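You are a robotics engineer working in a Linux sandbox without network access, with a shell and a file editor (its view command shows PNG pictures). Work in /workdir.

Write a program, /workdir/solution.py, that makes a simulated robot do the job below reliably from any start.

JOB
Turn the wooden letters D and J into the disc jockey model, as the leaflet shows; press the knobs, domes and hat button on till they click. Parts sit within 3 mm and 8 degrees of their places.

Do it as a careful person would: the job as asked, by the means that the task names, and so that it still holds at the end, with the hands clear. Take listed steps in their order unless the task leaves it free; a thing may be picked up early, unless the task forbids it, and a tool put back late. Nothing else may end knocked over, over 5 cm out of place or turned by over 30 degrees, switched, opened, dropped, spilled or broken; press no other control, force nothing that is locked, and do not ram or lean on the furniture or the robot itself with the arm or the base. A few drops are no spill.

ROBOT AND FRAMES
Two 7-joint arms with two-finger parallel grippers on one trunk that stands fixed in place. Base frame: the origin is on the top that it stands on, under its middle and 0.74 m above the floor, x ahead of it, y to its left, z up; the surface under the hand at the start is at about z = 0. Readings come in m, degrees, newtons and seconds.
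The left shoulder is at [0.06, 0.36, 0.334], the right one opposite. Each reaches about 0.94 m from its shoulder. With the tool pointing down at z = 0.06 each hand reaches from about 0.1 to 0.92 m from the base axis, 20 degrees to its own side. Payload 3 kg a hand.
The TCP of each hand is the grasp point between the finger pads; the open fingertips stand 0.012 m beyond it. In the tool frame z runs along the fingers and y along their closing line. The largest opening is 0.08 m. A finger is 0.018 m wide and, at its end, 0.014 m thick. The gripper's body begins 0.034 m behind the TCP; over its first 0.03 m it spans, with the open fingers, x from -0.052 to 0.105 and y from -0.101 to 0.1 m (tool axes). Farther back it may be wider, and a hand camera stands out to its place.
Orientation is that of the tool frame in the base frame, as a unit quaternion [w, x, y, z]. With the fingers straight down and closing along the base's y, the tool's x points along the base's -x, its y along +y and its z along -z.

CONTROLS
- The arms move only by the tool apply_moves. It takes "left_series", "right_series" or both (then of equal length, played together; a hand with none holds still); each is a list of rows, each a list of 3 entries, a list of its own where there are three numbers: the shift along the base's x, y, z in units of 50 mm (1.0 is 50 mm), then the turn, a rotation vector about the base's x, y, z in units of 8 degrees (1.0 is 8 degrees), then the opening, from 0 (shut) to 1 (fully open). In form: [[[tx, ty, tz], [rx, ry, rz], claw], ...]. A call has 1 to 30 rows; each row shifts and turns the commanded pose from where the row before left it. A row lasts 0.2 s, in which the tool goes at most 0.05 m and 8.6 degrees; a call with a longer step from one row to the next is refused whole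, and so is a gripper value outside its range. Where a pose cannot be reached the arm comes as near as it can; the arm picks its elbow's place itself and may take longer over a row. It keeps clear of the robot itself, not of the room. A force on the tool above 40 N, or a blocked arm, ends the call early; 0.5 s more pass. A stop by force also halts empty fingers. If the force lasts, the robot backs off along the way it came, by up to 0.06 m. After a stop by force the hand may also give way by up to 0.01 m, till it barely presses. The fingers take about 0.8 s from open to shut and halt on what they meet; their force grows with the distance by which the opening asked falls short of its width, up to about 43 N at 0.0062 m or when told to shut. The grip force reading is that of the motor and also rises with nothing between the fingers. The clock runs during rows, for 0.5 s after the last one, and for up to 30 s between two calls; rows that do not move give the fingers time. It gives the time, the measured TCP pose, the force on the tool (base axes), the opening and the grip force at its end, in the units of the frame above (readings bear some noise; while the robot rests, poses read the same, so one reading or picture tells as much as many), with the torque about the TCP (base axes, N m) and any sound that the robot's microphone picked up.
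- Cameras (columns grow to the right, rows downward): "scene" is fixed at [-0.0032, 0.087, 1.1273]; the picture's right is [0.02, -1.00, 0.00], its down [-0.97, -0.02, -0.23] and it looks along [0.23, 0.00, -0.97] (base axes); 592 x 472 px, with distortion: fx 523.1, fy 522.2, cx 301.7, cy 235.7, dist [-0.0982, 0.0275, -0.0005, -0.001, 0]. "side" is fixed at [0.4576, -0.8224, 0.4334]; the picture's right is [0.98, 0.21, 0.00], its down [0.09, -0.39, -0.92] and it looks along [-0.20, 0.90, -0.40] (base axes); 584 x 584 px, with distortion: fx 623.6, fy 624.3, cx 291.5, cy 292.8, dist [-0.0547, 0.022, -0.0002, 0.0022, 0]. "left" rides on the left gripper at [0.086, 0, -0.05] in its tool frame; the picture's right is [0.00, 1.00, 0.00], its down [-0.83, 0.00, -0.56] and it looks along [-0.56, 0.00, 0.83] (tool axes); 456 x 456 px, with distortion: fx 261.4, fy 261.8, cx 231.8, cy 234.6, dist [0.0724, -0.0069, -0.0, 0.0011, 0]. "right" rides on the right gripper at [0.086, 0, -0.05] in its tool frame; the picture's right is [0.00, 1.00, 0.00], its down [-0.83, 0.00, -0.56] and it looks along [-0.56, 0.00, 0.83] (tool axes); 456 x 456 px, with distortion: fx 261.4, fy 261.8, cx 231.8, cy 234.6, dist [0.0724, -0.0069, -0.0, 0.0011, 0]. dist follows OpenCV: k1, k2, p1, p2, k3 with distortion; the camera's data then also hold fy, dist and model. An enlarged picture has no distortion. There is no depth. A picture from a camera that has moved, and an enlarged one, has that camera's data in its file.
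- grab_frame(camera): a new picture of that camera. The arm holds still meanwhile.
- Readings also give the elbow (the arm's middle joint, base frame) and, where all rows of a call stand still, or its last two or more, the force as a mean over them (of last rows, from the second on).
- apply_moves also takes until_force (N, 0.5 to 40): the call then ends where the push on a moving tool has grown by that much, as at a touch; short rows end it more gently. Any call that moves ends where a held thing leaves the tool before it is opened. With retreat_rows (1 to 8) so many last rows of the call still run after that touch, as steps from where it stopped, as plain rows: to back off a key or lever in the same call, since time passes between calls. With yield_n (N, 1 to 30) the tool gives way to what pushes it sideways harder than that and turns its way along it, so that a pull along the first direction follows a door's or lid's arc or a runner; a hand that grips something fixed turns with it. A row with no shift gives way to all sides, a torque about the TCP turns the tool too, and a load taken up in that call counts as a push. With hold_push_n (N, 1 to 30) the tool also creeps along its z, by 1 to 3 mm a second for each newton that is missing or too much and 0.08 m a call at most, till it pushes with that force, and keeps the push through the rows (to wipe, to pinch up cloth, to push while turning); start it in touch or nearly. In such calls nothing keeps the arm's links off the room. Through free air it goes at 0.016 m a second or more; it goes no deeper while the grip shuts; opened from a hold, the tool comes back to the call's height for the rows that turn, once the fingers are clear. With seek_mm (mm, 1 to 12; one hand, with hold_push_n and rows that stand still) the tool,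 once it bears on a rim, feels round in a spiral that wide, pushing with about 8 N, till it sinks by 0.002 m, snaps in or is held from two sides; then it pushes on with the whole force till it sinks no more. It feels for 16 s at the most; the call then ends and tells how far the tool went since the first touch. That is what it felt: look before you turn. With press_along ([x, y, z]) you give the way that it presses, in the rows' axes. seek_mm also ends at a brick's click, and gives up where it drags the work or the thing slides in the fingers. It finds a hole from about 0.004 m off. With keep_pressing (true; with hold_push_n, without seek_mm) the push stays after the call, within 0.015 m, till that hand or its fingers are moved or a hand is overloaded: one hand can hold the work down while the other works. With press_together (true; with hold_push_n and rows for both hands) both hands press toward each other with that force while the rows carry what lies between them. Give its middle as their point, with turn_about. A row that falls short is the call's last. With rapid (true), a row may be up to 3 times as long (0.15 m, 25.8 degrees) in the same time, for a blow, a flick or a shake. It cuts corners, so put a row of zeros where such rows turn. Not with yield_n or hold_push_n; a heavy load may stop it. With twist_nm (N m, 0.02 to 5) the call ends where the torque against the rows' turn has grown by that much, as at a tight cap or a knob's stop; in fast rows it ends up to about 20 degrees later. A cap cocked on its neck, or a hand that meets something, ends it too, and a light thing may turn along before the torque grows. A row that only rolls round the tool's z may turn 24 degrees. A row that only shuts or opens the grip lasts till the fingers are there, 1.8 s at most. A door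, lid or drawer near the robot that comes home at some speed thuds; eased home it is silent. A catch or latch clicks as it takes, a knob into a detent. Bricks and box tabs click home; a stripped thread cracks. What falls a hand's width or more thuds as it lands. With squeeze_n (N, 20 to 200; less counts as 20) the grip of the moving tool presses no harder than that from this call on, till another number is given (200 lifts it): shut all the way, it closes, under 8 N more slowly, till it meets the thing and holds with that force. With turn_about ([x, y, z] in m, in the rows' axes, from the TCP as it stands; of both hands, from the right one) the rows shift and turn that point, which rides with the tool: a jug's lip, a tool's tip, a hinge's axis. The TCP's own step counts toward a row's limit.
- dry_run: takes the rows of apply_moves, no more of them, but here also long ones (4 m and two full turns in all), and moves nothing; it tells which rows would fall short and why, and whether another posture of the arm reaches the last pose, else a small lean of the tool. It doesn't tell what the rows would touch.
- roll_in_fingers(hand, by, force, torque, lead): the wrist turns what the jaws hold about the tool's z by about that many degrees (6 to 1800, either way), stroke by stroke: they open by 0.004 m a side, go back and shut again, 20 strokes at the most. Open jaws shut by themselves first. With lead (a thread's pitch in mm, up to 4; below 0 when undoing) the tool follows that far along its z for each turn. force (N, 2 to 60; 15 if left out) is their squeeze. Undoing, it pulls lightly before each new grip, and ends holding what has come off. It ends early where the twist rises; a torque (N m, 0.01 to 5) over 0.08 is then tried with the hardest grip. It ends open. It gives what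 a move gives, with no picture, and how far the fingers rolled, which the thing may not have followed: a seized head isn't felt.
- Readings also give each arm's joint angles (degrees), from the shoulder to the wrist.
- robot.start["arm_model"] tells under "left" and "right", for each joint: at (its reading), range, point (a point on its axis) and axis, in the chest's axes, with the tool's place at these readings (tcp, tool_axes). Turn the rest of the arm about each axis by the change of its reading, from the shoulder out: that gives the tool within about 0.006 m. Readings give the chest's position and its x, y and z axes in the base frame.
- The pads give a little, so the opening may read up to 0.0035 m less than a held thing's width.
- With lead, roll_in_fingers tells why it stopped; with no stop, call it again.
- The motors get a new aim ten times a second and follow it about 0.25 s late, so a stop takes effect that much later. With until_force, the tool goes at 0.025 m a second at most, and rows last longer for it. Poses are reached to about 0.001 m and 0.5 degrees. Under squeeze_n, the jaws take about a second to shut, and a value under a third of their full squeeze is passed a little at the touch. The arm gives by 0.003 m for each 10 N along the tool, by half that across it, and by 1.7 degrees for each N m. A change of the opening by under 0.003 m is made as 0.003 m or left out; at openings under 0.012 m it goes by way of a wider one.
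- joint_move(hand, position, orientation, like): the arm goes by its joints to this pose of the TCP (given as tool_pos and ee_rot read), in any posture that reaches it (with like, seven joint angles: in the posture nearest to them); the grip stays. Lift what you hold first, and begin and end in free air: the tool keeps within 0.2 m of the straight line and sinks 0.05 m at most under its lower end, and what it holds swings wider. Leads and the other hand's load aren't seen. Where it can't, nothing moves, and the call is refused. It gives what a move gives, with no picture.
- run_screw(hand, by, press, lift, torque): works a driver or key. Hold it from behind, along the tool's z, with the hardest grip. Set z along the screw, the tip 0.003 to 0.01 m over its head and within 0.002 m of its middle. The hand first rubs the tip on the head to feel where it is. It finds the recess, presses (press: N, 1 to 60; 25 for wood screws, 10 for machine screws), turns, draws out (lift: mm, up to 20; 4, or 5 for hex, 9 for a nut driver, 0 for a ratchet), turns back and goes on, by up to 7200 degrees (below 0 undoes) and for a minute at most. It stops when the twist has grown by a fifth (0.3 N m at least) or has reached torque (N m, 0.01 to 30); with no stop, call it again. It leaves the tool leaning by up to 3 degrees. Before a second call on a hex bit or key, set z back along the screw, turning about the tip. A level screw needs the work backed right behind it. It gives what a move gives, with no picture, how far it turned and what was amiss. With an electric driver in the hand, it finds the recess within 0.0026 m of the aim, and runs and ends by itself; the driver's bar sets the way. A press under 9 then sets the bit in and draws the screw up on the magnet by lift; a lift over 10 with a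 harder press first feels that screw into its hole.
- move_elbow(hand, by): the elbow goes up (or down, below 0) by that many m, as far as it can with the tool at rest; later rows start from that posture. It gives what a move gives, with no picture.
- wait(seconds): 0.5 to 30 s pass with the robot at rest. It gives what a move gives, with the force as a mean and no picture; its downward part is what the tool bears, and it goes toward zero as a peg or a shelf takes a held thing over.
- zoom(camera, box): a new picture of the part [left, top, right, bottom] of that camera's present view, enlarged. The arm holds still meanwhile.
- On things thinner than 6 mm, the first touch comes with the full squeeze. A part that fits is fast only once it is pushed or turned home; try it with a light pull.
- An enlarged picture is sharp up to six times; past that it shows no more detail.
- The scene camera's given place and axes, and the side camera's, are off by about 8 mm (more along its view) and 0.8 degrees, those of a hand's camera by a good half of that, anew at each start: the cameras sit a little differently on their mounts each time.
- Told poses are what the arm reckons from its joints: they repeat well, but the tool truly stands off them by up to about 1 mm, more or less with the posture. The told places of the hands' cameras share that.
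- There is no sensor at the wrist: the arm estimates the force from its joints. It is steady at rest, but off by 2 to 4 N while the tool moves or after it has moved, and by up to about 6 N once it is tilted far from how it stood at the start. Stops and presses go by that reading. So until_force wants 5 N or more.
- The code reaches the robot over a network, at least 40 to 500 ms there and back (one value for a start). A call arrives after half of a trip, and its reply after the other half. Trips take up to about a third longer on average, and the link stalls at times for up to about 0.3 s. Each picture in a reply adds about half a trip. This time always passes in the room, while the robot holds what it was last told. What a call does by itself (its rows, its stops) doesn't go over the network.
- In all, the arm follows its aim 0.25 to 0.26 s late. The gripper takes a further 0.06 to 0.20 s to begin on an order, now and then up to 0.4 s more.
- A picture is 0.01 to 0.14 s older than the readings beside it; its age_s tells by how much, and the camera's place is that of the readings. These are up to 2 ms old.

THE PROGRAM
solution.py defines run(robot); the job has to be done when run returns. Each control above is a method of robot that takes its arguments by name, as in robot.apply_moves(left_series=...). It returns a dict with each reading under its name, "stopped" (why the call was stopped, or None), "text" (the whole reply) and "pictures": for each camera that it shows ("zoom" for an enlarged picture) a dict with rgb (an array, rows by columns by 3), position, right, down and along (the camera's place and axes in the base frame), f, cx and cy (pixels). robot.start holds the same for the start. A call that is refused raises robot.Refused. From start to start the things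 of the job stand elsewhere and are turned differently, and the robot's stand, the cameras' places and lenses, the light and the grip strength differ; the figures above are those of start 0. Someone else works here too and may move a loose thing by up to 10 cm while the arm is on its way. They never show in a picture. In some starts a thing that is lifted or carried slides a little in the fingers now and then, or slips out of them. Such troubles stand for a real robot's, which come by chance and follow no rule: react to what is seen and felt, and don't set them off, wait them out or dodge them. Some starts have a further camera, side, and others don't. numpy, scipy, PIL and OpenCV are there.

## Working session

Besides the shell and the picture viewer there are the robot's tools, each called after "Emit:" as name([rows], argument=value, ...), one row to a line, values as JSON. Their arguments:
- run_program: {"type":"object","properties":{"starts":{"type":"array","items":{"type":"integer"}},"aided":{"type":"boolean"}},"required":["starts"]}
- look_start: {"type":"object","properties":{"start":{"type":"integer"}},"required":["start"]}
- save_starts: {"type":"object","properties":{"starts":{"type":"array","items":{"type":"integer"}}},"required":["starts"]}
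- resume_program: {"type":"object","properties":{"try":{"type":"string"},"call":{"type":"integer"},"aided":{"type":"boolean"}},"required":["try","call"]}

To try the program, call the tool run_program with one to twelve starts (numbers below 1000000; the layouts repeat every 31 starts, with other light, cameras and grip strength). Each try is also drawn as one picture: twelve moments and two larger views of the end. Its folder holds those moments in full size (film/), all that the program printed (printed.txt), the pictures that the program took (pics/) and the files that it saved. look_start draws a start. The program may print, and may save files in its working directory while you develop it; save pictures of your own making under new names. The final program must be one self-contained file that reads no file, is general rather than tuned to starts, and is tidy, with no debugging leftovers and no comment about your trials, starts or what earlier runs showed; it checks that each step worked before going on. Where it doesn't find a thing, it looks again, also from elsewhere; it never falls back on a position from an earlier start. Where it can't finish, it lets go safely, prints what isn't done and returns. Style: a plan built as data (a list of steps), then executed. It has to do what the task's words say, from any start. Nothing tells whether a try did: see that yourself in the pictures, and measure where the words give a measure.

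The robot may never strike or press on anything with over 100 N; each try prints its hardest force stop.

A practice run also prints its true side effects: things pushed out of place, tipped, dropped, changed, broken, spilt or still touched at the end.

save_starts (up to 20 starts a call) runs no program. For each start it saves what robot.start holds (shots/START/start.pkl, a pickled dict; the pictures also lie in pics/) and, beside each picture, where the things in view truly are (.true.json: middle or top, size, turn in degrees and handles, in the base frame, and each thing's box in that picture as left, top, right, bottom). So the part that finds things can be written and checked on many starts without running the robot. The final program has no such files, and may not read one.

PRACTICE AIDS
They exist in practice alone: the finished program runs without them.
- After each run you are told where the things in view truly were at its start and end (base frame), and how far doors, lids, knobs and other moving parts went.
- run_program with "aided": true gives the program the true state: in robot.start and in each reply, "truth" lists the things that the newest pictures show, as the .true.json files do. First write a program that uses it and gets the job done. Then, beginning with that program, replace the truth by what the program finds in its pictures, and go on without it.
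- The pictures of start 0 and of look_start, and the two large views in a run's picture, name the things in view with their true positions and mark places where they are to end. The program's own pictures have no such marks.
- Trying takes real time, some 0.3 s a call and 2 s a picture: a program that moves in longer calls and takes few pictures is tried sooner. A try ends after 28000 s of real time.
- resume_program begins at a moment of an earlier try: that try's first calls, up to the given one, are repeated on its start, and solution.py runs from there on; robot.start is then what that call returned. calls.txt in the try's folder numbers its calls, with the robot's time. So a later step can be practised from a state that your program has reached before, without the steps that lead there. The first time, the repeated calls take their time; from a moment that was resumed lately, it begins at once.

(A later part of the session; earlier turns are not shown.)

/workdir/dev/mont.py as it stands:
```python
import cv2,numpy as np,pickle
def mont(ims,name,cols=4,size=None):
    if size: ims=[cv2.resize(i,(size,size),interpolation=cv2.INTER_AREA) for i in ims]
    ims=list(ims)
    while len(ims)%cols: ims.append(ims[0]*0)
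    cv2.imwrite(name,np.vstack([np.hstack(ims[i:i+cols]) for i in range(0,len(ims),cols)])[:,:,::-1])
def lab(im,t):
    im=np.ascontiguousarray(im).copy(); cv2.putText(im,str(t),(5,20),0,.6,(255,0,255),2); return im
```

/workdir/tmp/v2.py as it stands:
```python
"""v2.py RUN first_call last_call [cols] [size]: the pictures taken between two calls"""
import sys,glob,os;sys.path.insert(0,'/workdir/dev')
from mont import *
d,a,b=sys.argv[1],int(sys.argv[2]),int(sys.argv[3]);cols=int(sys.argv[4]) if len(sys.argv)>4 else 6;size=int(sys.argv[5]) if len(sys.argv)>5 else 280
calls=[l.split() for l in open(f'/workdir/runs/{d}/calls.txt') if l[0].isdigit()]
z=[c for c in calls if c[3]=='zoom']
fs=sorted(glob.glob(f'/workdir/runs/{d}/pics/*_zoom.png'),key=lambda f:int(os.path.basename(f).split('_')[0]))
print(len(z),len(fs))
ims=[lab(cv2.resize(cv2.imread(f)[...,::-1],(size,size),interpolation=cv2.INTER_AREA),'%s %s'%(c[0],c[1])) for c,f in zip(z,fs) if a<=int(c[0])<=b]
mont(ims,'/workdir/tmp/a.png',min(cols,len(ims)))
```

```bash
cd /workdir; cat src/70_cell.py
```

```text
# ----------------------------------------------------------------------------
# The robot in its room
# ----------------------------------------------------------------------------

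LOOK_DIRECTIONS = np.array([turn(2, azimuth * DEG) @ turn(1, slant * DEG) @ UP for slant, azimuths in (
    (5, [0]), (28, range(0, 360, 45)), (48, range(15, 360, 30))) for azimuth in azimuths])
IN_PLACE = (2.8 * MM, 7.5 * DEG)
TIME_ALLOWED = 4500  # seconds, after which nothing new is begun


def flattened(part):
    """The part laid exactly on the face on which it lies as near as can be seen; else as it is."""
    ups = part.kind.rests[:, 2, :3] @ part.pose[:3, :3].T
    up = ups[ups[:, 2].argmax()]
    if angle_between(up, UP) * part.shape.radius > 1.2 * MM:
        return part
    return part.moved(nudged(np.eye(4), np.r_[0, 0, 0, vector_of(rot_onto(up, UP))], part.centre))


class Cell:
    """The robot and what it knows of its surroundings."""

    def __init__(self, robot):
        self.robot, self.reply = robot, robot.start
        self.rng = np.random.default_rng(1)
        self.hands = [Hand(self, side) for side in ('left', 'right')]
        self.corner, self.doubt = None, 0.03
        self.mounts = [Body(TRUNK, np.eye(4))] + [Body(FOOT, frame(pos=hand.chain.shoulder * [1, 1, 0]))
                                                  for hand in self.hands]
        self.furniture = []  # the leaflet and the boards
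        self.model = []      # the stage and the parts that stand on it
        self.loose = []      # the other parts, as far as they are found
        self.cloth = np.zeros((0, 3))
        self.active = self.hands[0]  # the hand that moved last
        self.step = None     # the step that is being worked on
        self.pressed = set()   # the steps whose parts were heard to click, or were pressed home if they don't click
        self.suspects = set()  # those whose parts did not look home, and were given another press
        self.attempts, self.patience = Counter(), 0
        self.stops = Counter()  # for each step, how often its part was put down on the way
        self.vetted = []     # the loose parts that were checked for getting hemmed in by the model
        self.rescues = 0     # how many of them had to be moved early
        self.setbacks = 0    # since a step was last completed
        self.refusals = 0    # how many of them were lanes that an arm could not enter
        self.dead_ends = []  # the places from which a part had to be pushed since then
        self.doubts = []     # places that need a new look

    def call(self, name, **arguments):
        reply = getattr(self.robot, name)(**arguments)
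        self.reply = {**self.reply, **reply}
        if any(line.startswith('heard') and ('snap' in line or 'click' in line) for line in reply['text'].splitlines()):
            self.pressed.add(self.step)
        return reply

    # -- keeping track of the work

    def placed(self, step):
        return next((body for body in self.model if body.step is step), None)

    def done(self, step):
        return bool(self.placed(step)) and (step in self.pressed or not (step.clicks or step.binds))

    @property
    def in_time(self):
        return self.reply['time'] < TIME_ALLOWED

    def next_step(self):
        names = {body.step.name for body in self.model[1:]}
        return next((step for step in PLAN if not self.done(step) and names.issuperset(step.after)
                     and self.attempts[step] < self.patience and self.in_time), None)

    def missing(self):
        """The kinds of the parts that are not known to be on the model, on the table or in a hand."""
        known = self.model[1:] + self.loose + [hand.load for hand in self.hands if hand.load]
        return list((Counter(step.kind for step in PLAN) - Counter(body.kind for body in known)).elements())

    def note_setback(self, look_again):
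        self.setbacks += 1
        if self.active.lane:
            self.active.shunned.append(self.active.lane.pose)
        if look_again and self.model:
            self.cast_doubt(self.active.pose[:3, 3])

    def cast_doubt(self, point):
        self.doubts.append(np.r_[np.clip(point[:2], np.maximum(self.corner[:2] - TABLE, [0.1, -9]), self.corner[:2]), 0])

    def forget_setbacks(self):
        self.setbacks, self.refusals, self.dead_ends = 0, 0, []
        for hand in self.hands:
            hand.lane, hand.shunned = None, []

    @property
    def whim(self):
        """How much chance has a say in a choice, so that a new attempt differs from the last."""
        return min(0.1 * self.setbacks, 0.5)

    @property
    def berth(self):
        """How much further off the feet to plan, after the controller has turned a lane down."""
        return 4 * MM * (self.refusals % 3)

    @property
    def least_share(self):
        """How much of a thing's outline a picture has to show; less once it was looked for again and again."""
        return max(0.66 - 0.05 * self.setbacks, 0.4)

    # -- the lie of things

    @property
    def bodies(self):
        return self.mounts + self.furniture + self.model + self.loose

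    @contextmanager
    def supposing(self, model, loose):
        actual, self.model, self.loose = (self.model, self.loose), model, loose
        try:
            yield
        finally:
            self.model, self.loose = actual

    def near(self, point, distance=0.2, without=()):
        return [body for body in self.bodies
                if body not in without and norm(body.centre - point) < body.shape.radius + distance]

    def space(self, hand, other_q=None, more=(), without=()):
        other = hand.other
        pose = other.pose if other_q is None else other.chain.tool(other_q)
        riding = other.riding_balls()
        balls = np.vstack([other.balls(other_q), np.c_[carry(pose, riding[:, :3]), riding[:, 3]]])
        balls[:len(BALLS), 3] += 0.015 * (BALL_LINK > 2)
        balls = np.vstack([balls] + [arm.chain.keep_out + [0, 0, 0, self.berth] for arm in self.hands])
        bodies = [body for body in self.bodies if body not in without] + list(more)
        return Space(bodies, self.cloth, self.corner - self.doubt, balls)

    def floor_under(self, points):
        """The height of the table, a board or the stage under each point."""
        floor = np.zeros(points.shape[:-1])
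        for body in self.furniture + self.model[:1]:
            corners = body.shape.corners[:8]
            over = box_distance(carry(inverse(body.pose), points)[..., :2], corners.min(0)[:2], corners.max(0)[:2]) < 0
            floor = np.maximum(floor, over * corners[:, 2].max())
        return floor

    def on_holder(self, part):
        """Whether a part sits on one of the right board's pegs."""
        pose = inverse(self.furniture[-1].pose) @ part.pose
        return pose[2, 2] > 0.95 and norm(HOLDERS[:, :2] * MM - pose[:2, 3]).min() < 9 * MM

    def on_table(self, points, margin):
        inward = (self.corner - points)[..., :2]
        return np.all((inward > margin) & (inward < TABLE - margin), -1)

    def settled(self, part):
        """The pose of a part as it would lie: flat on a face and on its floor, if it is all but so."""
        pose = part.pose
        if part.kind.turns == ROUND:
            pose = pose @ frame(turn(2, np.arctan2(pose[2, 0], -pose[2, 1])))
        part = flattened(Body(part.kind, pose))
        sinks = np.min(part.cloud[:, 2] - self.floor_under(part.cloud))
        return shifted(part.pose, -sinks * UP) if abs(sinks) < 2.5 * MM else part.pose

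    def free_spots(self, part, count=3):
        """Places with a level floor and room round them, where a part can be put down; the best first."""
        spots = np.mgrid[0.2:self.corner[0] - 0.12:0.02, -0.5:0.51:0.02, :1].reshape(3, -1).T
        ring = turn(2, np.arange(12) * 30 * DEG) @ X
        floors = self.floor_under(spots[:, None] + np.vstack([ring * part.shape.radius * share for share in (0.5, 1.2)]))
        spots = (spots + floors[:, :1] * UP)[(np.ptp(floors, axis=1) == 0) & self.on_table(spots, 0.14)]
        points = np.vstack([self.cloth] + [body.cloud for body in self.bodies if body is not part])
        room = cKDTree(points[points[:, 2] > 0.008, :2]).query(spots[:, :2])[0]
        merit = np.minimum(room, 0.12) - 0.3 * np.abs(spots[:, 0] - 0.38) - 0.08 * np.abs(spots[:, 1])
        merit = np.where(room > part.shape.radius + 0.02, merit + self.rng.normal(0, 0.1 * self.whim, len(merit)), -np.inf)
        for _ in range(count):
            if np.isfinite(merit.max()):
                yield spots[merit.argmax()]
                merit[norm(spots - spots[merit.argmax()]) < 0.1] = -np.inf

    def move_model(self, motion, pivot):
        for body in self.model:
            body.move(level(motion, pivot))

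    def hands_for(self, point):
        """The hands, the better placed first."""
        return sorted(self.hands, key=lambda hand: norm(hand.chain.shoulder - point) + 0.1 * hand.parked - bool(hand.load))

    # -- taking pictures

    def first_look(self):
        views = [View(self.call('zoom', camera=name, box=[0, 0, *picture['rgb'].shape[1::-1]])['pictures']['zoom'],
                      Camera()) for name, picture in self.robot.start['pictures'].items()]
        self.corner = find_corner(views)
        self.furniture = [Body(LEAFLET, frame(pos=self.corner + LEAFLET_FROM_CORNER))]

    def overview(self, hand, eye, target):
        """Pictures of the table from about a given place."""
        offsets = np.array([(0, 0, 0), (-0.06, 0, 0.03), (0, -0.07 * np.sign(eye[1]), 0), (0, 0, 0.08)])
        options = [camera_poses(target, [unit(eye + offset - target)], [norm(eye + offset - target)], (22, 32))[0]
                   for offset in offsets]
        hand.other.park()
        if hand.go_to_any(np.concatenate(options), np.repeat([0, 0.6, 0.6, 0.8], len(options[0]))) is None:
            return []
        return hand.tiles(2)

    def survey(self):
        views, jitter = [], 0.04 * bool(self.model or self.setbacks)
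        middle = self.corner[1] - TABLE[1] / 2
        for hand, side in zip(self.hands, (1, -1)):
            for x, y in ((0.2, 0.16), (0.46, 0.16), (0.5, 0.47), (0.26, 0.5)):
                eye = np.array([x, middle + side * y, 0.42]) + self.rng.uniform(-jitter, jitter, 3)
                views += self.overview(hand, eye, np.array([0.18 + 0.45 * x, eye[1] - 0.02 * side, 0]))
        return views

    def go_look(self, points, earlier, hands=None, without=(), distances=(0.19, 0.25)):
        """Brings a camera to where it sees points from another side than the earlier views; gives its hand, or None."""
        centre = (points.min(0) + points.max(0)) / 2
        others = self.near(centre, without=without)
        samples = points[spread_out(points, 12)] + 0.004 * UP
        costs = [4 * np.mean(nearest_depth(others, eye, samples - eye) < 0.97) for eye in centre + 0.22 * LOOK_DIRECTIONS]
        for view in earlier:
            closeness = np.minimum(1, (0.25 / norm(view.eye - centre)) ** 2)
            costs += 3 * closeness * np.exp(-(angle_between(LOOK_DIRECTIONS, view.eye - centre) / (45 * DEG)) ** 2)
        poses, which, distance = camera_poses(centre, LOOK_DIRECTIONS, distances, (12, 28))
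        high = carry(poses, np.vstack([box_corners(HAND_BOXES), 0.012 * Z + np.outer([1, -1], 0.055 * Y)]))
        high = high[..., 2].min(1) > TRAVEL_HEIGHT
        for hand in hands or self.hands_for(centre):
            hand.other.park()
            if hand.go_to_any(poses[high], (np.array(costs)[which] + 4 * distance)[high]) is not None:
                return hand

    def look(self, points, earlier, count, **options):
        """Up to count close pictures of points."""
        views = []
        for _ in range(count):
            hand = self.go_look(points, earlier + views, **options)
            if hand:
                views.append(hand.zoom_on(points, 0.022))
        return views

    # -- finding things

    def sights(self, views, points, without=()):
        """The views that show some of the points, read for paints."""
        views = [view for view in views if view.holds(view.project(points)[0]).mean() > 0.25]
        sights = [Sight(view, self.near(points.mean(0), 0.3, without), self.corner) for view in views]
        return [sight for sight in sights if np.mean(sight.labels_at(points) != UNSEEN) > 0.25]

    def learn_from(self, body, views):
        """Improves the mount of each camera that has seen a body from three sides."""
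        for hand in self.hands:
            own = [(view, [body]) for view in views if view.camera is hand.camera]
            if len(own) > 2:
                fit = fit_edges(own, self.near(body.centre, without=[body]), spread(3, 5), (2.5, 1.5, 0.8, 0.8),
                                wobble=1.0, blur=0.3, learn=True)
                if fit.share > 0.7:
                    hand.camera.correction, hand.camera.covariance = fit.lesson

    def examine(self, blob, views, keen):
        """The missing part that a blob is, if any; takes further views where it is in doubt."""
        sights = []
        for looks, most_rivalry in ((0, 0.8), (2, 0.9), (2, 0.93), (2, 1)):
            views += self.look(blob.points, [sight.view for sight in sights], looks)
            sights = self.sights(views, blob.points)
            blobs = find_blobs(sights, np.maximum(blob.points.min(0) - 0.008, [-9, -9, 0]), blob.points.max(0) + 0.008,
                               0.0025)
            blob = next((new for new in blobs if new.colour == blob.colour), None)
            kinds = [kind for kind in dict.fromkeys(self.missing()) if blob and blob.may_be(kind)]
            if not kinds:
                return None
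            findings = search(kinds, blob, sights, self.near(blob.centre), self.rng)
            if findings: say('   examine', desc(findings[0].body), 'views %d share %.2f colour %.2f rival %.2f' % (len(sights), findings[0].fit.share, findings[0].colour, rivalry(findings)))  #D
            if findings and findings[0].convincing and len(sights) > 2 and rivalry(findings) <= most_rivalry:
                break
            if not (findings and findings[0].fit.share > 0.55 or keen and most_rivalry < 0.93):
                return None
        if findings[0].plausible:
            self.learn_from(findings[0].body, [sight.view for sight in sights])
            return findings[0].body

    def identify(self, views, middle, reach):
        """Adds the missing parts that lie within reach of a place to the loose ones."""
        views, top = list(views), max(0.08, max(body.cloud[:, 2].max() for body in self.model) + 0.04)
        low = np.maximum(middle - reach, [0, self.corner[1] - TABLE[1], 0])
        high = np.r_[np.minimum(middle + reach, self.corner)[:2], top]
        blobs = find_blobs([Sight(view, self.bodies, self.corner) for view in views], low, high, 0.004)
        cloths = [blob.points for blob in blobs if blob.volume > 0.0008 and blob.colour < WHITE]
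        if cloths and not len(self.cloth):
            self.cloth = heaped(cloths[0])
        supports = cKDTree(np.vstack([body.cloud for body in self.model]))
        blobs = [blob for blob in blobs if blob.points[:, 2].min() < 0.05 or supports.query(blob.points)[0].min() < 0.015]
        blobs.sort(key=lambda blob: (blob.points[:, 2].min() > 0.02, blob.colour))
        for keen, blob in itertools.product((False, True), blobs):
            while self.in_time and any(map(blob.may_be, self.missing())) and (body := self.examine(blob, views, keen)):
                goals = [step.body(self.model[0]) for step in PLAN if step.kind is body.kind and not self.placed(step)]
                goals = [goal for goal in goals if alike(body.kind, body.pose, goal.pose, *IN_PLACE)]
                self.model += goals
                self.loose += [] if goals else [body]

    @property
    def table_middle(self):
        return self.corner - np.r_[TABLE / 2, 0]

    def model_on(self, slab_pose, views):
        """The stage near a slab, turned as its pegs and what stands on them show, and how well it fits the views."""
        views = [view for view in views if view.holds(view.project(carry(slab_pose, STAGE.shape.cloud))[0]).mean() > 0.2]
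        model, options = self.model or [Body(STAGE, np.eye(4))], [(0, None)]
        for half_turn, offset in itertools.product((0, np.pi) if views else (), 11 * MM * np.array([0 * X, X, -X, Y, -Y])):
            stage = Body(STAGE, slab_pose @ frame(turn(2, half_turn), offset))
            stage = stage.moved(fit_edges([(view, [stage]) for view in views], (), spread((8, 8, 0.3), (0.05, 0.05, 2)),
                                          (9, 6, 3, 1.5), 400, 0.5, 0.3).motion)
            parts = [part.moved(stage.pose @ inverse(model[0].pose)) for part in model[1:]]
            fit = fit_edges([(view, [Body(STAGE_PEGS, stage.pose)] + parts) for view in views], (),
                            spread((1, 1, 0.3), (0.05, 0.05, 0.3)), (2, 1), 200, 0.5, 0.3)
            options.append((fit.share, [stage] + parts))
        return max(options, key=lambda option: option[0])

    def find_stage(self, views):
        slabs, options = [], []
        while len(slabs) < 4 and not any(share > 0.6 for share, _ in options):
            slabs.append(find_slab(views, STAGE, self.table_middle, 0.45, range(0, 180, 2), slabs, 0.05))
            options.append(self.model_on(slabs[-1].pose, views))
            say('   stage', desc(slabs[-1]), 'share %.2f' % options[-1][0])  #D
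        share, model = max(options, key=lambda option: option[0])
        if share > 0.5:
            self.model, self.vetted = model, []

    def find_furniture(self, views):
        def refined(body, shift, angle, reaches):
            prior = spread((shift, shift, 0.1), (0.01, 0.01, angle))
            return body.moved(fit_edges([(view, [body]) for view in views], (), prior, reaches, 400, 0.5, 0.5).motion)

        self.corner, self.doubt = find_corner(views, self.corner, (0.04, 0.04)), 0.012
        leaflet = refined(Body(LEAFLET, frame(pos=self.corner + LEAFLET_FROM_CORNER)), 15, 3, (20, 12, 6, 3, 2))
        self.find_stage(views)
        left, right = (find_slab(views, BOARD, self.table_middle + y * Y, 0.25, range(-20, 21), self.model[:1], 0.19)
                       for y in (0.3, -0.3))
        self.furniture = [leaflet, refined(left, 4, 1, (4, 3, 2)), Body(PEG_BOARD, refined(right, 4, 1, (4, 3, 2)).pose)]

    # -- looking again

    def verify(self, part, views):
        """Whether a part of the model is in its place; takes further views where in doubt, and strikes it off if not.

        A part that may have jammed on its peg is first given another press.
        """
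        def sits(leeway):
            seen, (distance, angle) = best.body.pose, np.multiply(IN_PLACE, leeway)
            return alike(part.kind, seen, part.pose, distance, angle) and gap(seen, part.pose)[0] < distance

        views, others = list(views), self.near(part.centre, without=[part])
        for looks in (0, 2, 2):
            views += self.look(part.cloud, views, looks, without=[part])
            sights = self.sights(views, part.cloud, [part])
            if not sights:
                continue
            turned = look_alikes(part)[2:3] if part.kind.turns == 1 else []
            findings = [weigh(body, sights, others, spread((1.2, 1.2, 3), 4)) for body in [part] + turned]
            best = findings[0]
            say('   verify', part.step.name, diff(part.pose, best.body.pose), 'views %d share %.2f of %.0f colour %.2f rival %.2f' % (len(sights), best.fit.share, best.fit.support[:, 1].sum(), best.colour, rivalry(findings)))  #D
            keep(sights[-1].view, [best.body], others)  #D
            if best.convincing and best.fit.evidence > 15 and rivalry(findings) < 0.9 and sits(1):
                self.suspects.discard(part.step)
                return True
        if part.step.binds and part.step not in self.suspects:
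            self.suspects.add(part.step)
            self.pressed.discard(part.step)
        elif sights and not (best.plausible and rivalry(findings) < 1.1 and sits(1.3)):
            self.model.remove(part)
        return part in self.model

    def model_fit(self, views):
        return fit_edges([(view, self.model) for view in views], self.loose, spread((5, 5, 1), (0.1, 0.1, 2)),
                         (8, 5, 3, 1.5, 0.8), 120, 0.6, 0.2)

    def check_model(self, views, thorough=False):
        """Follows the stage if it was moved, and checks the parts on it from the top down: those in view, or all."""
        views = [view for view in views if view.holds(view.project(self.model[0].cloud)[0]).mean() > 0.1]
        fit = self.model_fit(views) if views else None
        if fit is None or fit.support[:, 1].sum() < 300:
            return
        say('   model', diff(self.model[0].pose, fit.motion @ self.model[0].pose), 'share %.2f of %.0f' % (fit.share, fit.support[:, 1].sum()))  #D
        if fit.share > 0.5:
            self.move_model(fit.motion, self.model[0].centre)
        else:
            views = self.look_over(self.model[0].centre, 0.25)
            self.find_stage(views)
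        for part in self.model[:0:-1]:
            if (not any(part.step.name in other.step.after for other in self.model[1:])
                    and (thorough or self.sights(views, part.cloud, [part]))):
                self.verify(part, views)

    def check_loose(self, views):
        """Forgets the loose parts that the views don't show where they were."""
        for part in list(self.loose):
            sights = self.sights(views, part.cloud, [part])
            if len(sights) > 1:
                finding = weigh(part, sights, self.near(part.centre, without=[part]))
                if not (finding.plausible and alike(part.kind, finding.body.pose, part.pose, 4 * MM, 10 * DEG)):
                    say('   forget', desc(part), 'share %.2f colour %.2f' % (finding.fit.share, finding.colour), diff(part.pose, finding.body.pose))  #D
                    self.loose.remove(part)

    def look_over(self, place, reach):
        """Pictures from three sides of all that lies within reach of a place."""
        ring = place * [1, 1, 0] + turn(2, np.arange(12) * 30 * DEG) @ (reach * X) + 0.02 * UP
        return self.look(ring, [], 3, distances=(0.32, 0.38))

    def review(self, place):
        """Looks again at what lies round a place, and further afield if a part has gone."""
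        say('review', place.round(3))  #D
        views = self.look_over(place, 0.16)
        if self.model[0].shape.depth(carry(inverse(self.model[0].pose), place[None]))[0] < 0.06:
            self.check_model(views)
        self.check_loose(views)
        self.identify(views, place, 0.2)
        if self.missing():
            self.review_table()

    def review_table(self):
        say('review table', [KNAME[k] for k in self.missing()])  #D
        views = self.survey()
        self.check_model(views)
        self.check_loose(views)
        self.identify(views, self.table_middle, TABLE[1] / 2)

    def inspect(self):
        """Looks the whole model over, and for any part that has left it."""
        points, count = np.vstack([body.cloud for body in self.model]), len(self.model)
        self.check_model(self.look(points, [], 3, without=self.model, distances=(0.32, 0.38)), thorough=True)
        if len(self.model) < count:
            self.review(self.model[0].centre * [1, 1, 0])
```

```bash
cd /workdir; cat runs/040_start339/printed.txt; sed -n 178,232p runs/040_start339/calls.txt | cut -c1-200; python tmp/v2.py 040_start339 182 231
```

```text
front knob: the part is not where it was
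The disc jockey model is complete.
178 336.6 s joint_move
179 340.5 s joint_move
180 342.7 s joint_move
181 342.8 s dry_run
182 343.0 s zoom
183 346.2 s apply_moves
184 346.4 s zoom
185 349.0 s apply_moves
186 349.2 s zoom
187 351.1 s apply_moves
188 352.2 s apply_moves
189 354.7 s apply_moves
190 354.9 s zoom
191 358.0 s joint_move
192 360.9 s joint_move
193 361.1 s dry_run
194 361.3 s zoom
195 362.8 s apply_moves
196 363.0 s zoom
197 364.5 s apply_moves
198 364.7 s zoom
199 365.8 s apply_moves
200 369.0 s apply_moves
201 370.1 s apply_moves
202 372.1 s apply_moves
203 372.3 s zoom
204 373.3 s apply_moves
205 382.7 s apply_moves
206 383.9 s joint_move
207 385.3 s joint_move
208 385.5 s dry_run
209 385.8 s zoom
210 389.1 s apply_moves
211 389.3 s zoom
212 391.8 s apply_moves
213 391.9 s zoom
214 393.7 s apply_moves
215 394.8 s apply_moves
216 397.2 s apply_moves
217 397.4 s zoom
218 399.4 s joint_move
219 400.9 s joint_move
220 401.0 s dry_run
221 401.2 s zoom
222 402.7 s apply_moves
223 402.9 s zoom
224 404.5 s apply_moves
225 404.6 s zoom
226 405.9 s apply_moves
227 408.1 s apply_moves
228 409.2 s apply_moves
229 411.2 s apply_moves
230 411.4 s zoom
231 412.4 s apply_moves
232 415.1 s apply_moves
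254 254
```

```bash
cd /workdir; cat src/80_work.py src/90_run.py
```

```text
# ----------------------------------------------------------------------------
# Taking a part, and leaving it
# ----------------------------------------------------------------------------

TOUCH_FORCE, GENTLE_FORCE, FIRM_FORCE, CLICK_FORCE = 5, 9, 18, 31
STIFFNESS = 3200  # of the arm, in N/m; stretched out, it is only half as stiff
SEATING_PUSHES = [(GENTLE_FORCE, STIFFNESS), (FIRM_FORCE, STIFFNESS)]
CLICKING_PUSHES = [(CLICK_FORCE, STIFFNESS), (CLICK_FORCE, 0.65 * STIFFNESS), (CLICK_FORCE + 3, 0.47 * STIFFNESS)]
HOME = 0.0025     # a push that ends within this of its goal has got there


class Watch:
    """Follows a group of bodies through the pictures of one approach."""

    def __init__(self, cell, name, bodies, prior, pivot):
        self.cell, self.name, self.bodies, self.prior, self.pivot = cell, name, bodies, prior, pivot
        self.views, self.motion = [], np.eye(4)

    def add(self, view):
        self.views.append(view)
        bodies = [body.moved(self.motion) for body in self.bodies]
        fit = fit_edges([(view, bodies) for view in self.views], self.cell.near(self.pivot, without=self.bodies), self.prior,
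                        WIDE_REACHES if len(self.views) < 3 else WIDE_REACHES[1:], 300, pivot=carry(self.motion, self.pivot))
        self.motion = fit.motion @ self.motion
        say('   watch', diff(frame(pos=self.pivot), self.motion @ frame(pos=self.pivot)), 'share %.2f last %.2f of %.0f' % (fit.share, fit.last_share, fit.support[-1, 1]), 'sd', (np.sqrt(np.diag(fit.covariance))[:3] / MM).round(2))  #D
        keep(view, [body.moved(self.motion) for body in self.bodies], self.cell.near(self.pivot, without=self.bodies))  #D
        if fit.refutes(0.72 * self.cell.least_share):
            raise Setback(f'the {self.name} is not where it was')


def without_spin(part, motion):
    """The part after a motion, but not spun about its axis if it is round."""
    moved = part.moved(motion)
    if part.kind.turns == ROUND:
        moved.pose[:3, :3] = rot_onto(part.pose[:3, 2], moved.pose[:3, 2]) @ part.pose[:3, :3]
    return moved


def see_load(hand, around=np.zeros((0, 3))):
    """Takes a picture of the load and of some points, and finds how it sits in the fingers: as gripped, or slid."""
    view = hand.zoom_on(np.vstack([hand.load.moved(hand.pose).cloud, around]), 0.02 if len(around) else 0.012)
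    view.riders.pop()
    gripped, pivot = hand.gripped.moved(view.tool), view.tool[:3, 3]

    def fitted(part, shift, angle, reaches):
        fit = fit_edges([(view, [part])], (), spread(shift, angle, view.tool), reaches, 300, 0.05, pivot=pivot)
        return fit, without_spin(part, fit.motion)

    def slid(part):
        return fitted(part, (5, 0.4, 5), (5, 15, 5), (9, 6) + WIDE_REACHES)

    firm, loose = fitted(gripped, (0.6, 0.3, 0.6), (1, 2.5, 1), (2.5,) + FINE_REACHES), slid(gripped)
    fit, part = loose if loose[0].share > firm[0].share + 0.1 else firm
    if fit.refutes(0.75):
        motions = hand.cell.rng.normal(0, [5 * MM, 0, 5 * MM, 10 * DEG, 40 * DEG, 10 * DEG], (24, 6))
        starts = view.tool @ nudged(np.eye(4), motions, np.zeros(3)) @ hand.gripped.pose
        best = max((slid(Body(part.kind, pose)) for pose in starts), key=lambda option: option[0].evidence)
        fit, part = best if best[0].evidence > max(1.25 * fit.evidence, 15) else (fit, part)
    view.riders.append(part)
    hand.load = part.moved(inverse(view.tool))
    say('   load', diff(hand.gripped.pose, hand.load.pose), 'firm %.2f slid %.2f got %.2f of %.0f' % (firm[0].share, loose[0].share, fit.share, fit.support[0, 1]))  #D
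    keep(view, [part], [])  #D
    if not alike(part.kind, hand.load.pose, hand.gripped.pose, 2 * MM, 4 * DEG):
        hand.gripped = hand.load
    hand.load_in_doubt = fit.refutes(hand.cell.least_share) or fit.support[0, 1] < 25
    return view


def close_in(cell, move):
    """Brings a hand to a part, picture by picture, and strikes it off the loose ones; gives it as last seen."""
    hand, lane = move.hand, move.lanes[0]
    say('nudge' if lane.slide.any() else 'take', desc(move.part), hand.side, 'cost %.2f' % move.cost, 'w %.0f' % (lane.width / MM), 'lean', *('%.0f' % (np.arccos(np.clip(-l.pose[2, 2], -1, 1)) / DEG) for l in move.lanes), (lane.slide / MM).round() if lane.slide.any() else '' if move.target.final else 'aside')  #D
    hand.grip(lane.width + SLACK)
    hand.enter(lane)
    cell.loose.remove(move.part)
    part = lane.part
    watch = Watch(cell, 'part', [part], spread((4, 4, 1.5), (2, 2, 6)), part.centre)
    for distance in (STANDOFF, 0, None):
        watch.add(hand.zoom_on(part.cloud, 0.012))
        part = flattened(without_spin(lane.part, watch.motion))
        if distance is not None:
            if not lane.allows(part.pose @ lane.grasp):
                cell.loose.append(part)
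                raise NoWay('the part lies otherwise than planned for')
            hand.creep(backed(part.pose @ lane.grasp, distance))
    return part


def take(cell, move):
    """Picks up a part and lifts it into free air. If that fails, the part is left to be found anew."""
    hand, lane, part = move.hand, move.lanes[0], close_in(cell, move)
    hand.grip(0)
    miss = inverse(hand.pose) @ part.pose @ lane.grasp
    say('   miss', diff(np.eye(4), miss), 'width %.1f force %.0f' % (hand.opening / MM, hand.reading('grip_force')), hand.reading('contact_force'))  #D
    if not -PAD_GIVE < hand.opening - lane.width < 2 * MM:
        hand.grip(lane.width + SLACK)
        raise Setback('the fingers did not close on the part')
    kept = frame(turn(1, vector_of(miss[:3, :3])[1]), miss[:3, 3] * [1, 0, 1])
    hand.load = hand.gripped = Body(part.kind, kept @ inverse(lane.grasp))
    hand.load_width, hand.misfits = lane.width, 0
    hand.trail = [shifted(hand.pose, lane.ways[1][-1][:3, 3] - lane.pose[:3, 3])]
    hand.glide(shifted(hand.pose, 6 * MM * UP), 0.02)
    hand.back_out()
    see_load(hand)


def let_go(hand, lane):
    """Opens the fingers and draws them back; gives the part as it was left."""
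    part, hand.load = hand.load.moved(hand.pose), None
    hand.grip(lane.width + SLACK)
    offset = hand.pose[:3, 3] - lane.pose[:3, 3]
    hand.trail = [frame(hand.pose[:3, :3], lane.ways[1][-1][:3, 3] + offset)]
    hand.glide(backed(hand.pose), 0.03)
    return part


def push(hand, goal, force, stiffness=STIFFNESS):
    """Pushes down to a pose until a force has built up, and eases off; gives how far short of the pose it ended."""
    aim = shifted(goal, -(force / stiffness + MM) * UP)
    stopped = hand.glide(aim, 0.012, until_force=force)
    reached = hand.pose
    say('   push %d' % force, bool(stopped), diff(goal, reached), hand.reading('contact_force'), sounds(hand.cell))  #D
    if not stopped:
        hand.play(hand.rows(reached[:3, 3] - aim[:3, 3], np.zeros(3), 2))
    return reached[2, 3] - goal[2, 3]


def wiggle(hand):
    """Leans on the load and stirs it by a millimetre, so that it slips off the bevel of its peg."""
    sinking = -GENTLE_FORCE / STIFFNESS * UP
    aim, ring = hand.pose[:3, 3] + sinking, turn(2, np.arange(12) * 60 * DEG) @ (1.2 * MM * X)
    shifts = np.diff([0 * X, sinking, *(sinking + ring), sinking], axis=0)
    if not hand.play([row for shift in shifts for row in hand.rows(shift, np.zeros(3), 2)])['stopped']:
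        say('   wiggle', ((hand.pose[:3, 3] - aim) / MM).round(2), hand.reading('contact_force'))  #D
        hand.play(hand.rows(hand.pose[:3, 3] - aim, np.zeros(3), 2))


def footing(cell, step):
    """The stage and the parts on which a step's part stands, directly or not."""
    names = set(step.after)
    for earlier in PLAN[::-1]:
        if earlier.name in names:
            names.update(earlier.after)
    return [body for body in cell.model if body.step is None or body.step.name in names]


def line_up(cell, hand, step, lane):
    """Brings the load to just over its peg, picture by picture; gives the tool's pose with the part home."""
    hand.enter(lane)
    seat, depth = lane.part.pose, step.depth * MM
    watch = Watch(cell, 'model', footing(cell, step), spread((3, 3, 1.5), (0.3, 0.3, 1.5)), seat[:3, 3])
    for height in (18 * MM, 5 * MM, 1 * MM):
        watch.add(see_load(hand, carry(seat, np.outer([0, depth], Z))))
        seat = level(watch.motion, watch.pivot) @ lane.part.pose
        goal = seat @ inverse(hand.load.pose)
        if hand.load_in_doubt:
            raise NoWay('it is not clear how the part sits in the fingers')
        if not lane.allows(goal):
            break
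        if hand.pose[2, 3] > goal[2, 3] + depth + height:
            hand.creep(shifted(goal, (depth + height) * UP))
    cell.move_model(watch.motion, watch.pivot)
    if not lane.allows(goal):
        raise NoWay('the part or the model has shifted')
    return goal


def fit_on(cell, hand, step, lane):
    """Pushes the load home on its peg, no harder than it takes, lets go and looks at it."""
    def push_on(force):
        return push(hand, shifted(hand.pose, (goal[2, 3] - hand.pose[2, 3]) * UP), force)

    hand.misfits += 1
    cell.pressed.discard(step)
    goal = line_up(cell, hand, step, lane)
    hand.trail.append(hand.pose)
    on_peg = step.depth * MM - HOME if step.clicks else max(HOME, 0.3 * step.depth * MM)
    short = push(hand, goal, GENTLE_FORCE)
    for force in (GENTLE_FORCE, FIRM_FORCE):
        if short > on_peg:
            wiggle(hand)
            short = push_on(force)
    if short > on_peg:
        raise Setback('the part does not go home')
    if step.clicks and step not in cell.pressed:
        push_on(FIRM_FORCE)
    let_go(hand, lane)
    cell.model.append(step.body(cell.model[0]))
    view = hand.zoom_on(cell.model[-1].cloud, 0.02)
    hand.back_out()
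    if not cell.verify(cell.model[-1], [view]):
        raise Setback('the part does not sit as it should')


def press(cell, move):
    """Presses on a part with the shut fingertips until it clicks or, if it doesn't click, until it is down on its seat."""
    hand, lane, step = move.hand, move.lanes[0], move.part.step
    hand.grip(0)
    hand.enter(lane)
    watch = Watch(cell, 'model', footing(cell, step), spread((3, 3, 1.5), (0.3, 0.3, 1.5)), move.part.centre)
    for distance in (STANDOFF, 0):
        watch.add(hand.zoom_on(move.part.cloud, 0.03))
        above = level(watch.motion, watch.pivot) @ lane.pose
        hand.creep(backed(above, distance))
    cell.move_model(watch.motion, watch.pivot)
    hand.trail.append(hand.pose)
    for force, stiffness in CLICKING_PUSHES if step.clicks else SEATING_PUSHES:
        short = push(hand, shifted(above, -HOVER * UP), force, stiffness)
        if abs(short) < HOME and not step.clicks:
            cell.pressed.add(step)
        if step in cell.pressed or short < -2 * HOME:
            break
    hand.back_out()


def press_home(cell, part):
    """Presses a part home and checks it. One that needn't click is only checked if the fingers can't get at it."""
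    step, move, views = part.step, plan_press(cell, part), []
    if move.lanes:
        press(cell, move)
        views.append(move.hand.zoom_on(part.cloud, 0.02))
    elif not step.clicks:
        cell.pressed.add(step)
    if step not in cell.pressed:
        cell.attempts[step] += 1
        raise Setback('the part was not pressed home')
    if not cell.verify(part, views):
        raise Setback('the part does not sit as it should')


def nudge(cell, move):
    """Pushes a part over the table with a fingertip; it is then to be found anew."""
    hand, lane, part = move.hand, move.lanes[0], close_in(cell, move)
    hand.glide(shifted(hand.pose, lane.slide), 0.013, until_force=GUARD_FORCE)
    say('   nudged', diff(lane.pose, hand.pose), hand.reading('contact_force'), sounds(cell))  #D
    eased = shifted(hand.pose, -3 * MM * unit(lane.slide))
    hand.trail = [shifted(eased, (lane.ways[1][-1][2, 3] - eased[2, 3]) * UP), eased]
    hand.shunned.append(lane.pose)
    cell.dead_ends.append(part.centre)
    cell.cast_doubt(part.centre + lane.slide)
    hand.back_out()


def set_down(cell, hand, lane):
    """Lowers the load onto a free spot until it touches and lets go; it is then to be found anew."""
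    hand.enter(lane)
    see_load(hand)
    goal = lane.part.pose @ inverse(hand.load.pose)
    goal = goal if lane.allows(goal) and not hand.load_in_doubt else lane.pose
    hand.trail.append(hand.pose)
    if not hand.glide(shifted(goal, 0.012 * UP), 0.025, until_force=GUARD_FORCE):
        push(hand, goal, TOUCH_FORCE)
    cell.cast_doubt(let_go(hand, lane).centre)
    hand.back_out()


# ----------------------------------------------------------------------------
# Carrying out the plan
# ----------------------------------------------------------------------------

ATTEMPTS = (16, 24)  # for each step, in the first pass over the plan and by the end of the second


def prepare(cell):
    """Finds the table, how the hands' cameras sit, the stage and the parts."""
    if not cell.hands[-1].calibrated:
        cell.first_look()
        for hand in cell.hands:
            hand.calibrate()
    views = cell.survey()
    cell.find_furniture(views)
    if not cell.model:
        raise NoWay('the stage was not found')
    cell.identify(views, cell.table_middle, TABLE[1] / 2)
    if cell.missing():
        cell.review_table()


def clear_up(cell):
    """Brings the hands into free air, and looks again wherever something has gone wrong."""
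    for hand in cell.hands:
        hand.back_out()
    if not cell.model:
        prepare(cell)
    while cell.doubts and cell.in_time:
        cell.review(cell.doubts.pop())


def deliver(cell, hand, step):
    """Fits a hand's load in its place if that can be done as it is held; else puts it down."""
    lane = None
    if step and hand.load.kind is step.kind and hand.misfits < 3 and not hand.load_in_doubt:
        lane = lane_to(hand, final_target(cell, step))
    if lane:
        fit_on(cell, hand, step, lane)
    else:
        set_down(cell, hand, lane_aside(hand))


def carry_out(cell, move, step):
    """Pushes a part, or takes it and leaves it at its target."""
    if move.lanes[0].slide.any():
        nudge(cell, move)
        return
    take(cell, move)
    if not move.target.final and move.part.kind is step.kind:
        cell.stops[step] += 1
    lane = not move.target.final and not move.hand.load_in_doubt and lane_to(move.hand, move.target)
    if lane:
        set_down(cell, move.hand, lane)
    else:
        deliver(cell, move.hand, step)


def advance(cell, step):
    """Does the next thing that a step calls for. A part that has fallen on the stage is taken before its twin."""
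    holding, parts = [hand for hand in cell.hands if hand.load], [part for part in cell.loose if part.kind is step.kind]
    if holding:
        deliver(cell, holding[0], step)
    elif cell.placed(step):
        press_home(cell, cell.placed(step))
    elif parts:
        fallen = [part for part in parts if cell.floor_under(part.centre) > 10 * MM]
        carry_out(cell, plan_rescue(cell, step) or plan_fetch(cell, step, fallen or parts), step)
    else:
        cell.attempts[step] += 4
        cell.review_table()


def attempt(cell, name, action, *arguments):
    """Tries an action; notes what went wrong, if anything, so that the next attempt goes another way."""
    try:
        clear_up(cell)
        action(cell, *arguments)
        return True
    except Exception as trouble:
        say('TROUBLE', name, repr(trouble), '' if isinstance(trouble, Setback) else traceback.format_exc())  #D
        print(f'{name}: {trouble}')
        cell.note_setback(look_again=not isinstance(trouble, NoWay))
        return False


def work_on(cell, step):
    """Advances a step, unless a new look has shown that it is done or that an earlier one isn't."""
    if step is cell.next_step():
        cell.step = step
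        advance(cell, step)


def assemble(cell):
    """Works through the plan, always on the first step that is open; looks the model over at the end."""
    for cell.patience in ATTEMPTS:
        for _ in range(3):
            while step := cell.next_step():
                say('==', step.name, cell.attempts[step])  #D
                attempt(cell, step.name, work_on, step)
                cell.attempts[step] += 1
                if cell.done(step):
                    cell.forget_setbacks()
                    checkpoint(cell, 's%d' % PLAN.index(step))  #D
            if not cell.in_time or attempt(cell, 'inspection', Cell.inspect) and not cell.next_step():
                break
        if all(map(cell.done, PLAN)):
            return


def finish(cell):
    """Puts down what is still held, and takes the hands out of the way."""
    for hand in cell.hands:
        if hand.load:
            deliver(cell, hand, None)
    for hand in cell.hands:
        hand.park()


def run(robot):
    cell = resumed(robot) or Cell(robot)  #D
    cell = Cell(robot)  #F
    if any(attempt(cell, 'finding the things', clear_up) for _ in range(4)):
        checkpoint(cell, 'stock')  #D
        assemble(cell)
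        any(attempt(cell, 'finishing', finish) for _ in range(4))
    undone = [step.name for step in PLAN if not cell.done(step)]
    print('Not done: ' + ', '.join(undone) if undone else 'The disc jockey model is complete.')
    say('END', undone, 'rss', __import__('resource').getrusage(0).ru_maxrss // 1024)  #D
```

```bash
cd /workdir; cat src/58_search.py src/75_plan.py
```

```text
def spread_out(points, count):
    """Indices of points that lie as far apart as may be."""
    chosen, distance = [0], norm(points - points[0])
    for _ in range(min(count, len(points)) - 1):
        chosen.append(distance.argmax())
        distance = np.minimum(distance, norm(points - points[chosen[-1]]))
    return np.array(chosen)


class Outline:
    """A blob's paint in one view: samples of its border, and for each pixel the way to where the paint may be."""

    def __init__(self, sight, blob):
        self.view = view = sight.view
        pixels, depth = view.project(blob.points)
        self.scale = view.focal[0] * MM / max(depth.mean(), 0.03)
        self.origin = pixels.min(0) - 40 * self.scale
        extent = pixels.max(0) + 40 * self.scale - self.origin
        self.step = max(1.0, 0.6 * self.scale, extent.max() / 500)
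        self.shape = shape = np.maximum(extent / self.step, 1).astype(int)
        grid = self.origin + self.step * np.stack(np.indices(shape), -1)
        labels = sight.labels_at(view.eye + view.rays(grid.reshape(-1, 2)) * depth.mean()).reshape(shape)
        lumps = ndimage.label(ndimage.binary_opening(labels == blob.colour))[0]
        touched = lumps[self.cells(pixels)]
        own = np.isin(lumps, touched[touched > 0])
        border = grid[own & ~ndimage.binary_erosion(own)]
        self.border = border[spread_out(border, 36)] if len(border) > 12 else None
        self.border_terms = None if self.border is None else np.float32(np.c_[-2 * self.border, np.ones(len(self.border))])
        barred = (labels == WOOD) | ((labels == BACKDROP) & (blob.colour < WHITE))
        nearest = ndimage.distance_transform_edt(barred, return_distances=False, return_indices=True)
        self.pull = np.moveaxis(nearest - np.indices(shape), 0, -1) * self.step

    def cells(self, pixels):
        return tuple(np.moveaxis(np.round((pixels - self.origin) / self.step).clip(0, self.shape - 1).astype(int), -1, 0))

    def misses(self, points):
        """For sets of model points: those that should move in the picture, and by how many pixels."""
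        pixels = self.view.project(points)[0]
        outside = self.pull[self.cells(pixels[:, :40])]
        pixel_terms = np.float32([*np.moveaxis(pixels, -1, 0), dot(pixels, pixels)]).swapaxes(0, 1)
        nearest = np.argmin(self.border_terms @ pixel_terms, -1)
        uncovered = self.border - np.take_along_axis(pixels, nearest[..., None], 1)
        return (np.concatenate([points[:, :40], np.take_along_axis(points, nearest[..., None], 1)], 1),
                np.concatenate([outside, uncovered], 1))


def guess_poses(kind, blob, outlines, count, rng):
    """Unlike poses in which a kind's paint fills the outlines, the likeliest first."""
    points, _, colours = kind.shape.skin
    paint = points[colours == blob.colour]
    paint, hull = paint[spread_out(paint, 120)], points[spread_out(points, 30)]
    ups = [up for up in itertools.product((0, 1, -1), repeat=3) if 0 < np.abs(up).sum() < 3]
    rots = np.concatenate([turn(2, np.arange(12) * 30 * DEG) @ rot_onto(up, UP) for up in ups])
    places = np.vstack([np.tile(blob.centre, (len(rots), 1)), rng.choice(blob.points, len(rots))])
    rots = np.concatenate([rots, rots])
    poses = frame(rots, places - rots @ paint.mean(0))
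    for width, keep in ((12, 432), (8, 300), (6, 200), (4, 150), (3, 120), (3, 100), (2, 80), (2, 80), (2, 80)):
        centres, cloud = carry(poses, paint.mean(0)), carry(poses, paint)
        square = np.diag([1 / (20 * MM)] * 3 + [1 / (25 * DEG)] * 3) ** 2 * 4
        slope, cost = 0, 0
        for outline in outlines:
            moving, offsets = outline.misses(cloud)
            size = norm(offsets) / outline.scale
            jacobian = motion_jacobian(outline.view, moving, unit(offsets), centres[:, None]) / outline.scale
            weighted = np.swapaxes(jacobian, 1, 2) / (width ** 2 + size ** 2)[:, None]
            square, slope = square + weighted @ jacobian, slope + weighted @ size[..., None]
            cost += np.log1p((size / width) ** 2).mean(-1) / len(outlines)
        poses = nudged(poses, 1.3 * np.linalg.solve(square, slope)[..., 0], centres)
        lowest = carry(poses, hull)[..., 2].min(-1)
        cost += np.log1p((np.minimum(lowest + 2 * MM, 0) / (8 * MM)) ** 2)
        order = np.argsort(cost)[:keep]
        poses, cost = poses[order], cost[order]
    chosen = []
    for pose in poses[cost < cost[0] + 0.35]:
        if not any(alike(kind, pose, other, 4 * MM, 25 * DEG) for other in chosen):
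            chosen.append(pose)
    return chosen[:count]


def alike(kind, a, b, distance, angle):
    shift, turned = gap(a @ kind.symmetries, b)
    return norm(carry(a, kind.shape.centre) - carry(b, kind.shape.centre)) < distance and turned.min() < angle


def colour_match(body, sights):
    """How well the pictures show the body's colours where they should, from 0 to 1; its small marks count, too."""
    points, normals, colours = body.shape.skin
    points, normals = carry(body.pose, points), normals @ body.pose[:3, :3].T
    likes, which = [np.zeros(0)], [np.zeros(0, int)]
    for sight in sights:
        rays = points - sight.view.eye
        seen = (dot(unit(rays), normals) < -0.25) & (colours != HOLE) & (sight.labels_at(points) != UNSEEN)
        seen[seen] = trace_body(body, sight.view.eye, rays[seen])[0] > 0.998
        if seen.any():
            rgb = sight.view.sample(sight.view.project(points[seen])[0][:, None])[:, 0]
            likes.append(likeness(shades(rgb), colours[seen], 1.5))
            which.append(colours[seen])
    likes, which = np.concatenate(likes), np.concatenate(which)
    weights = np.bincount(which)[which] ** -0.5
    return likes @ weights / max(weights.sum(), 1e-6)


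def ends_match(body, sights):
    """How well close pictures show a cap's socket at the end where it should be and not at the other, from 0.6 to 1."""
    ring, agreeing = turn(2, np.arange(12) * 30 * DEG) @ X, [True]
    for sight, hollow in itertools.product(sights if body.kind in CAPS else (), (True, False)):
        view, outward = sight.view, body.pose[:3, 2] * (-1 if hollow else 1)
        points = carry(body.pose, np.vstack([1.3 * MM * ring, 5 * MM * ring]) + (not hollow) * body.shape.high * Z)
        pixels, depths = view.project(points)
        if (unit(view.eye - points[0]) @ outward > 0.55 and view.focal[0] * MM / depths[0] > 2
                and np.all(sight.labels_at(points) != UNSEEN)):
            middle, rim = np.median(view.sample(pixels[:, None]).max(-1).reshape(2, -1), 1)
            agreeing.append((middle < 0.75 * rim) == hollow)
    return 0.6 + 0.4 * np.mean(agreeing)


@dataclass
class Finding:
    body: Body
    fit: Fit
    colour: float
    ends: float

    @property
    def evidence(self):
        return self.fit.evidence * self.colour * self.ends

    @property
    def plausible(self):
        return self.fit.share > 0.55 and self.colour > 0.5

    @property
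    def convincing(self):
        return self.fit.share > 0.75 and self.colour > 0.6


def weigh(body, sights, known, prior=spread(4, 12)):
    """The body fitted to the sights, with how well they bear it out."""
    fit = fit_edges([(sight.view, [body]) for sight in sights], known, prior, (4, 2.5, 1.5, 0.8), 100, 0.6)
    body = body.moved(fit.motion)
    return Finding(body, fit, colour_match(body, sights), ends_match(body, sights))


def look_alikes(body):
    """The body turned over and round about the middle of its paint."""
    points, _, colours = body.shape.skin
    paint = points[colours == body.kind.colour]
    turns = np.array([(0, 0, 0, 180, 0, 0), (0, 0, 0, 0, 180, 0)] + [(0, 0, 0, 0, 0, yaw) for yaw in (180, 90, -90)]) * DEG
    poses = body.pose @ nudged(np.eye(4), turns[:1 if body.kind.turns == ROUND else 5], (paint.min(0) + paint.max(0)) / 2)
    return [Body(body.kind, pose) for pose in poses]


def best_first(findings):
    return sorted(findings, key=lambda finding: -finding.evidence)


def search(kinds, blob, sights, known, rng):
    """The ways in which any of the kinds may lie in a blob, the best first."""
    outlines = [outline for outline in (Outline(sight, blob) for sight in sights) if outline.border is not None]
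    if len(outlines) < 2:
        return []
    findings = best_first(weigh(Body(kind, pose), sights, known)
                          for kind in kinds for pose in guess_poses(kind, blob, outlines, 24, rng))
    for _ in range(3):
        if findings[0].fit.share < 0.8:
            motions = nudged(np.eye(4), rng.normal(0, [1.5 * MM] * 3 + [12 * DEG] * 3, (12, 6)), blob.centre)
            findings = best_first(findings + [weigh(finding.body.moved(motion), sights, known)
                                              for finding, motion in zip(findings[:4] * 3, motions)])
    return best_first(findings + [weigh(body, sights, known) for body in look_alikes(findings[0].body)])


def rivalry(findings):
    """The evidence for the best other reading, as a share of that for the first."""
    best = findings[0]
    rivals = [other.evidence for other in findings if other.body.kind is not best.body.kind
              or not alike(best.body.kind, other.body.pose, best.body.pose, 5 * MM, 25 * DEG)]
    return max(rivals, default=0) / max(best.evidence, 1e-6)


# ----------------------------------------------------------------------------
# The plan, in the leaflet's order
# ----------------------------------------------------------------------------

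@dataclass(eq=False)
class Step:
    name: str
    kind: Kind
    seat: tuple          # where its socket's mouth comes to lie, in mm in the stage's frame
    depth: float         # how far the peg reaches into it, in mm
    after: tuple = ()    # the steps that it stands on
    clicks: bool = False
    binds: bool = False  # whether it is lopsided, and so can jam part way down its peg

    def body(self, stage):
        return Body(self.kind, stage.pose @ frame(pos=np.array(self.seat) * MM), self)


PLAN = [
    Step('left desk leg', LEG, (-43, -42, 18), 11),
    Step('right desk leg', LEG, (43, -42, 18), 11),
    Step('desk top', DESK, (0, -42, 58), 21, ('left desk leg', 'right desk leg')),
    Step('left record', RECORD, (-43, -42, 68), 11, ('desk top',)),
    Step('right record', RECORD, (43, -42, 68), 11, ('desk top',)),
    Step('mixer', MIXER, (0, -42, 68), 7, ('desk top',)),
    Step('rear knob', KNOB, (0, -29, 82), 7, ('mixer',), clicks=True),
    Step('front knob', KNOB, (0, -55, 82), 7, ('mixer',), clicks=True),
    Step('trousers', TROUSERS, (0, 24, 18), 10.2),
    Step('shirt', SHIRT, (0, 24, 64), 10, ('trousers',)),
    Step('reaching arm', REACHING_ARM, (-27, 24, 88), 10, ('shirt',), binds=True),
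    Step('raised arm', RAISED_ARM, (27, 24, 88), 10, ('shirt',), binds=True),
    Step('J head', HEAD, (0, 24, 103), 9, ('shirt',)),
    Step('D hat', HAT, (0, 24, 157), 7, ('J head',)),
    Step('headphones', HEADPHONES, (0, 24, 191.6), 15.4, ('D hat',)),
    Step('hat button', BUTTON, (0, 24, 200.3), 7, ('headphones',), clicks=True),
    Step('left speaker', SPEAKER, (-96, 30, 18), 10.2),
    Step('right speaker', SPEAKER, (96, 30, 18), 10.2),
    Step('left dome', DOME, (-96, 30, 80), 8, ('left speaker',), clicks=True),
    Step('right dome', DOME, (96, 30, 80), 8, ('right speaker',), clicks=True),
]
```

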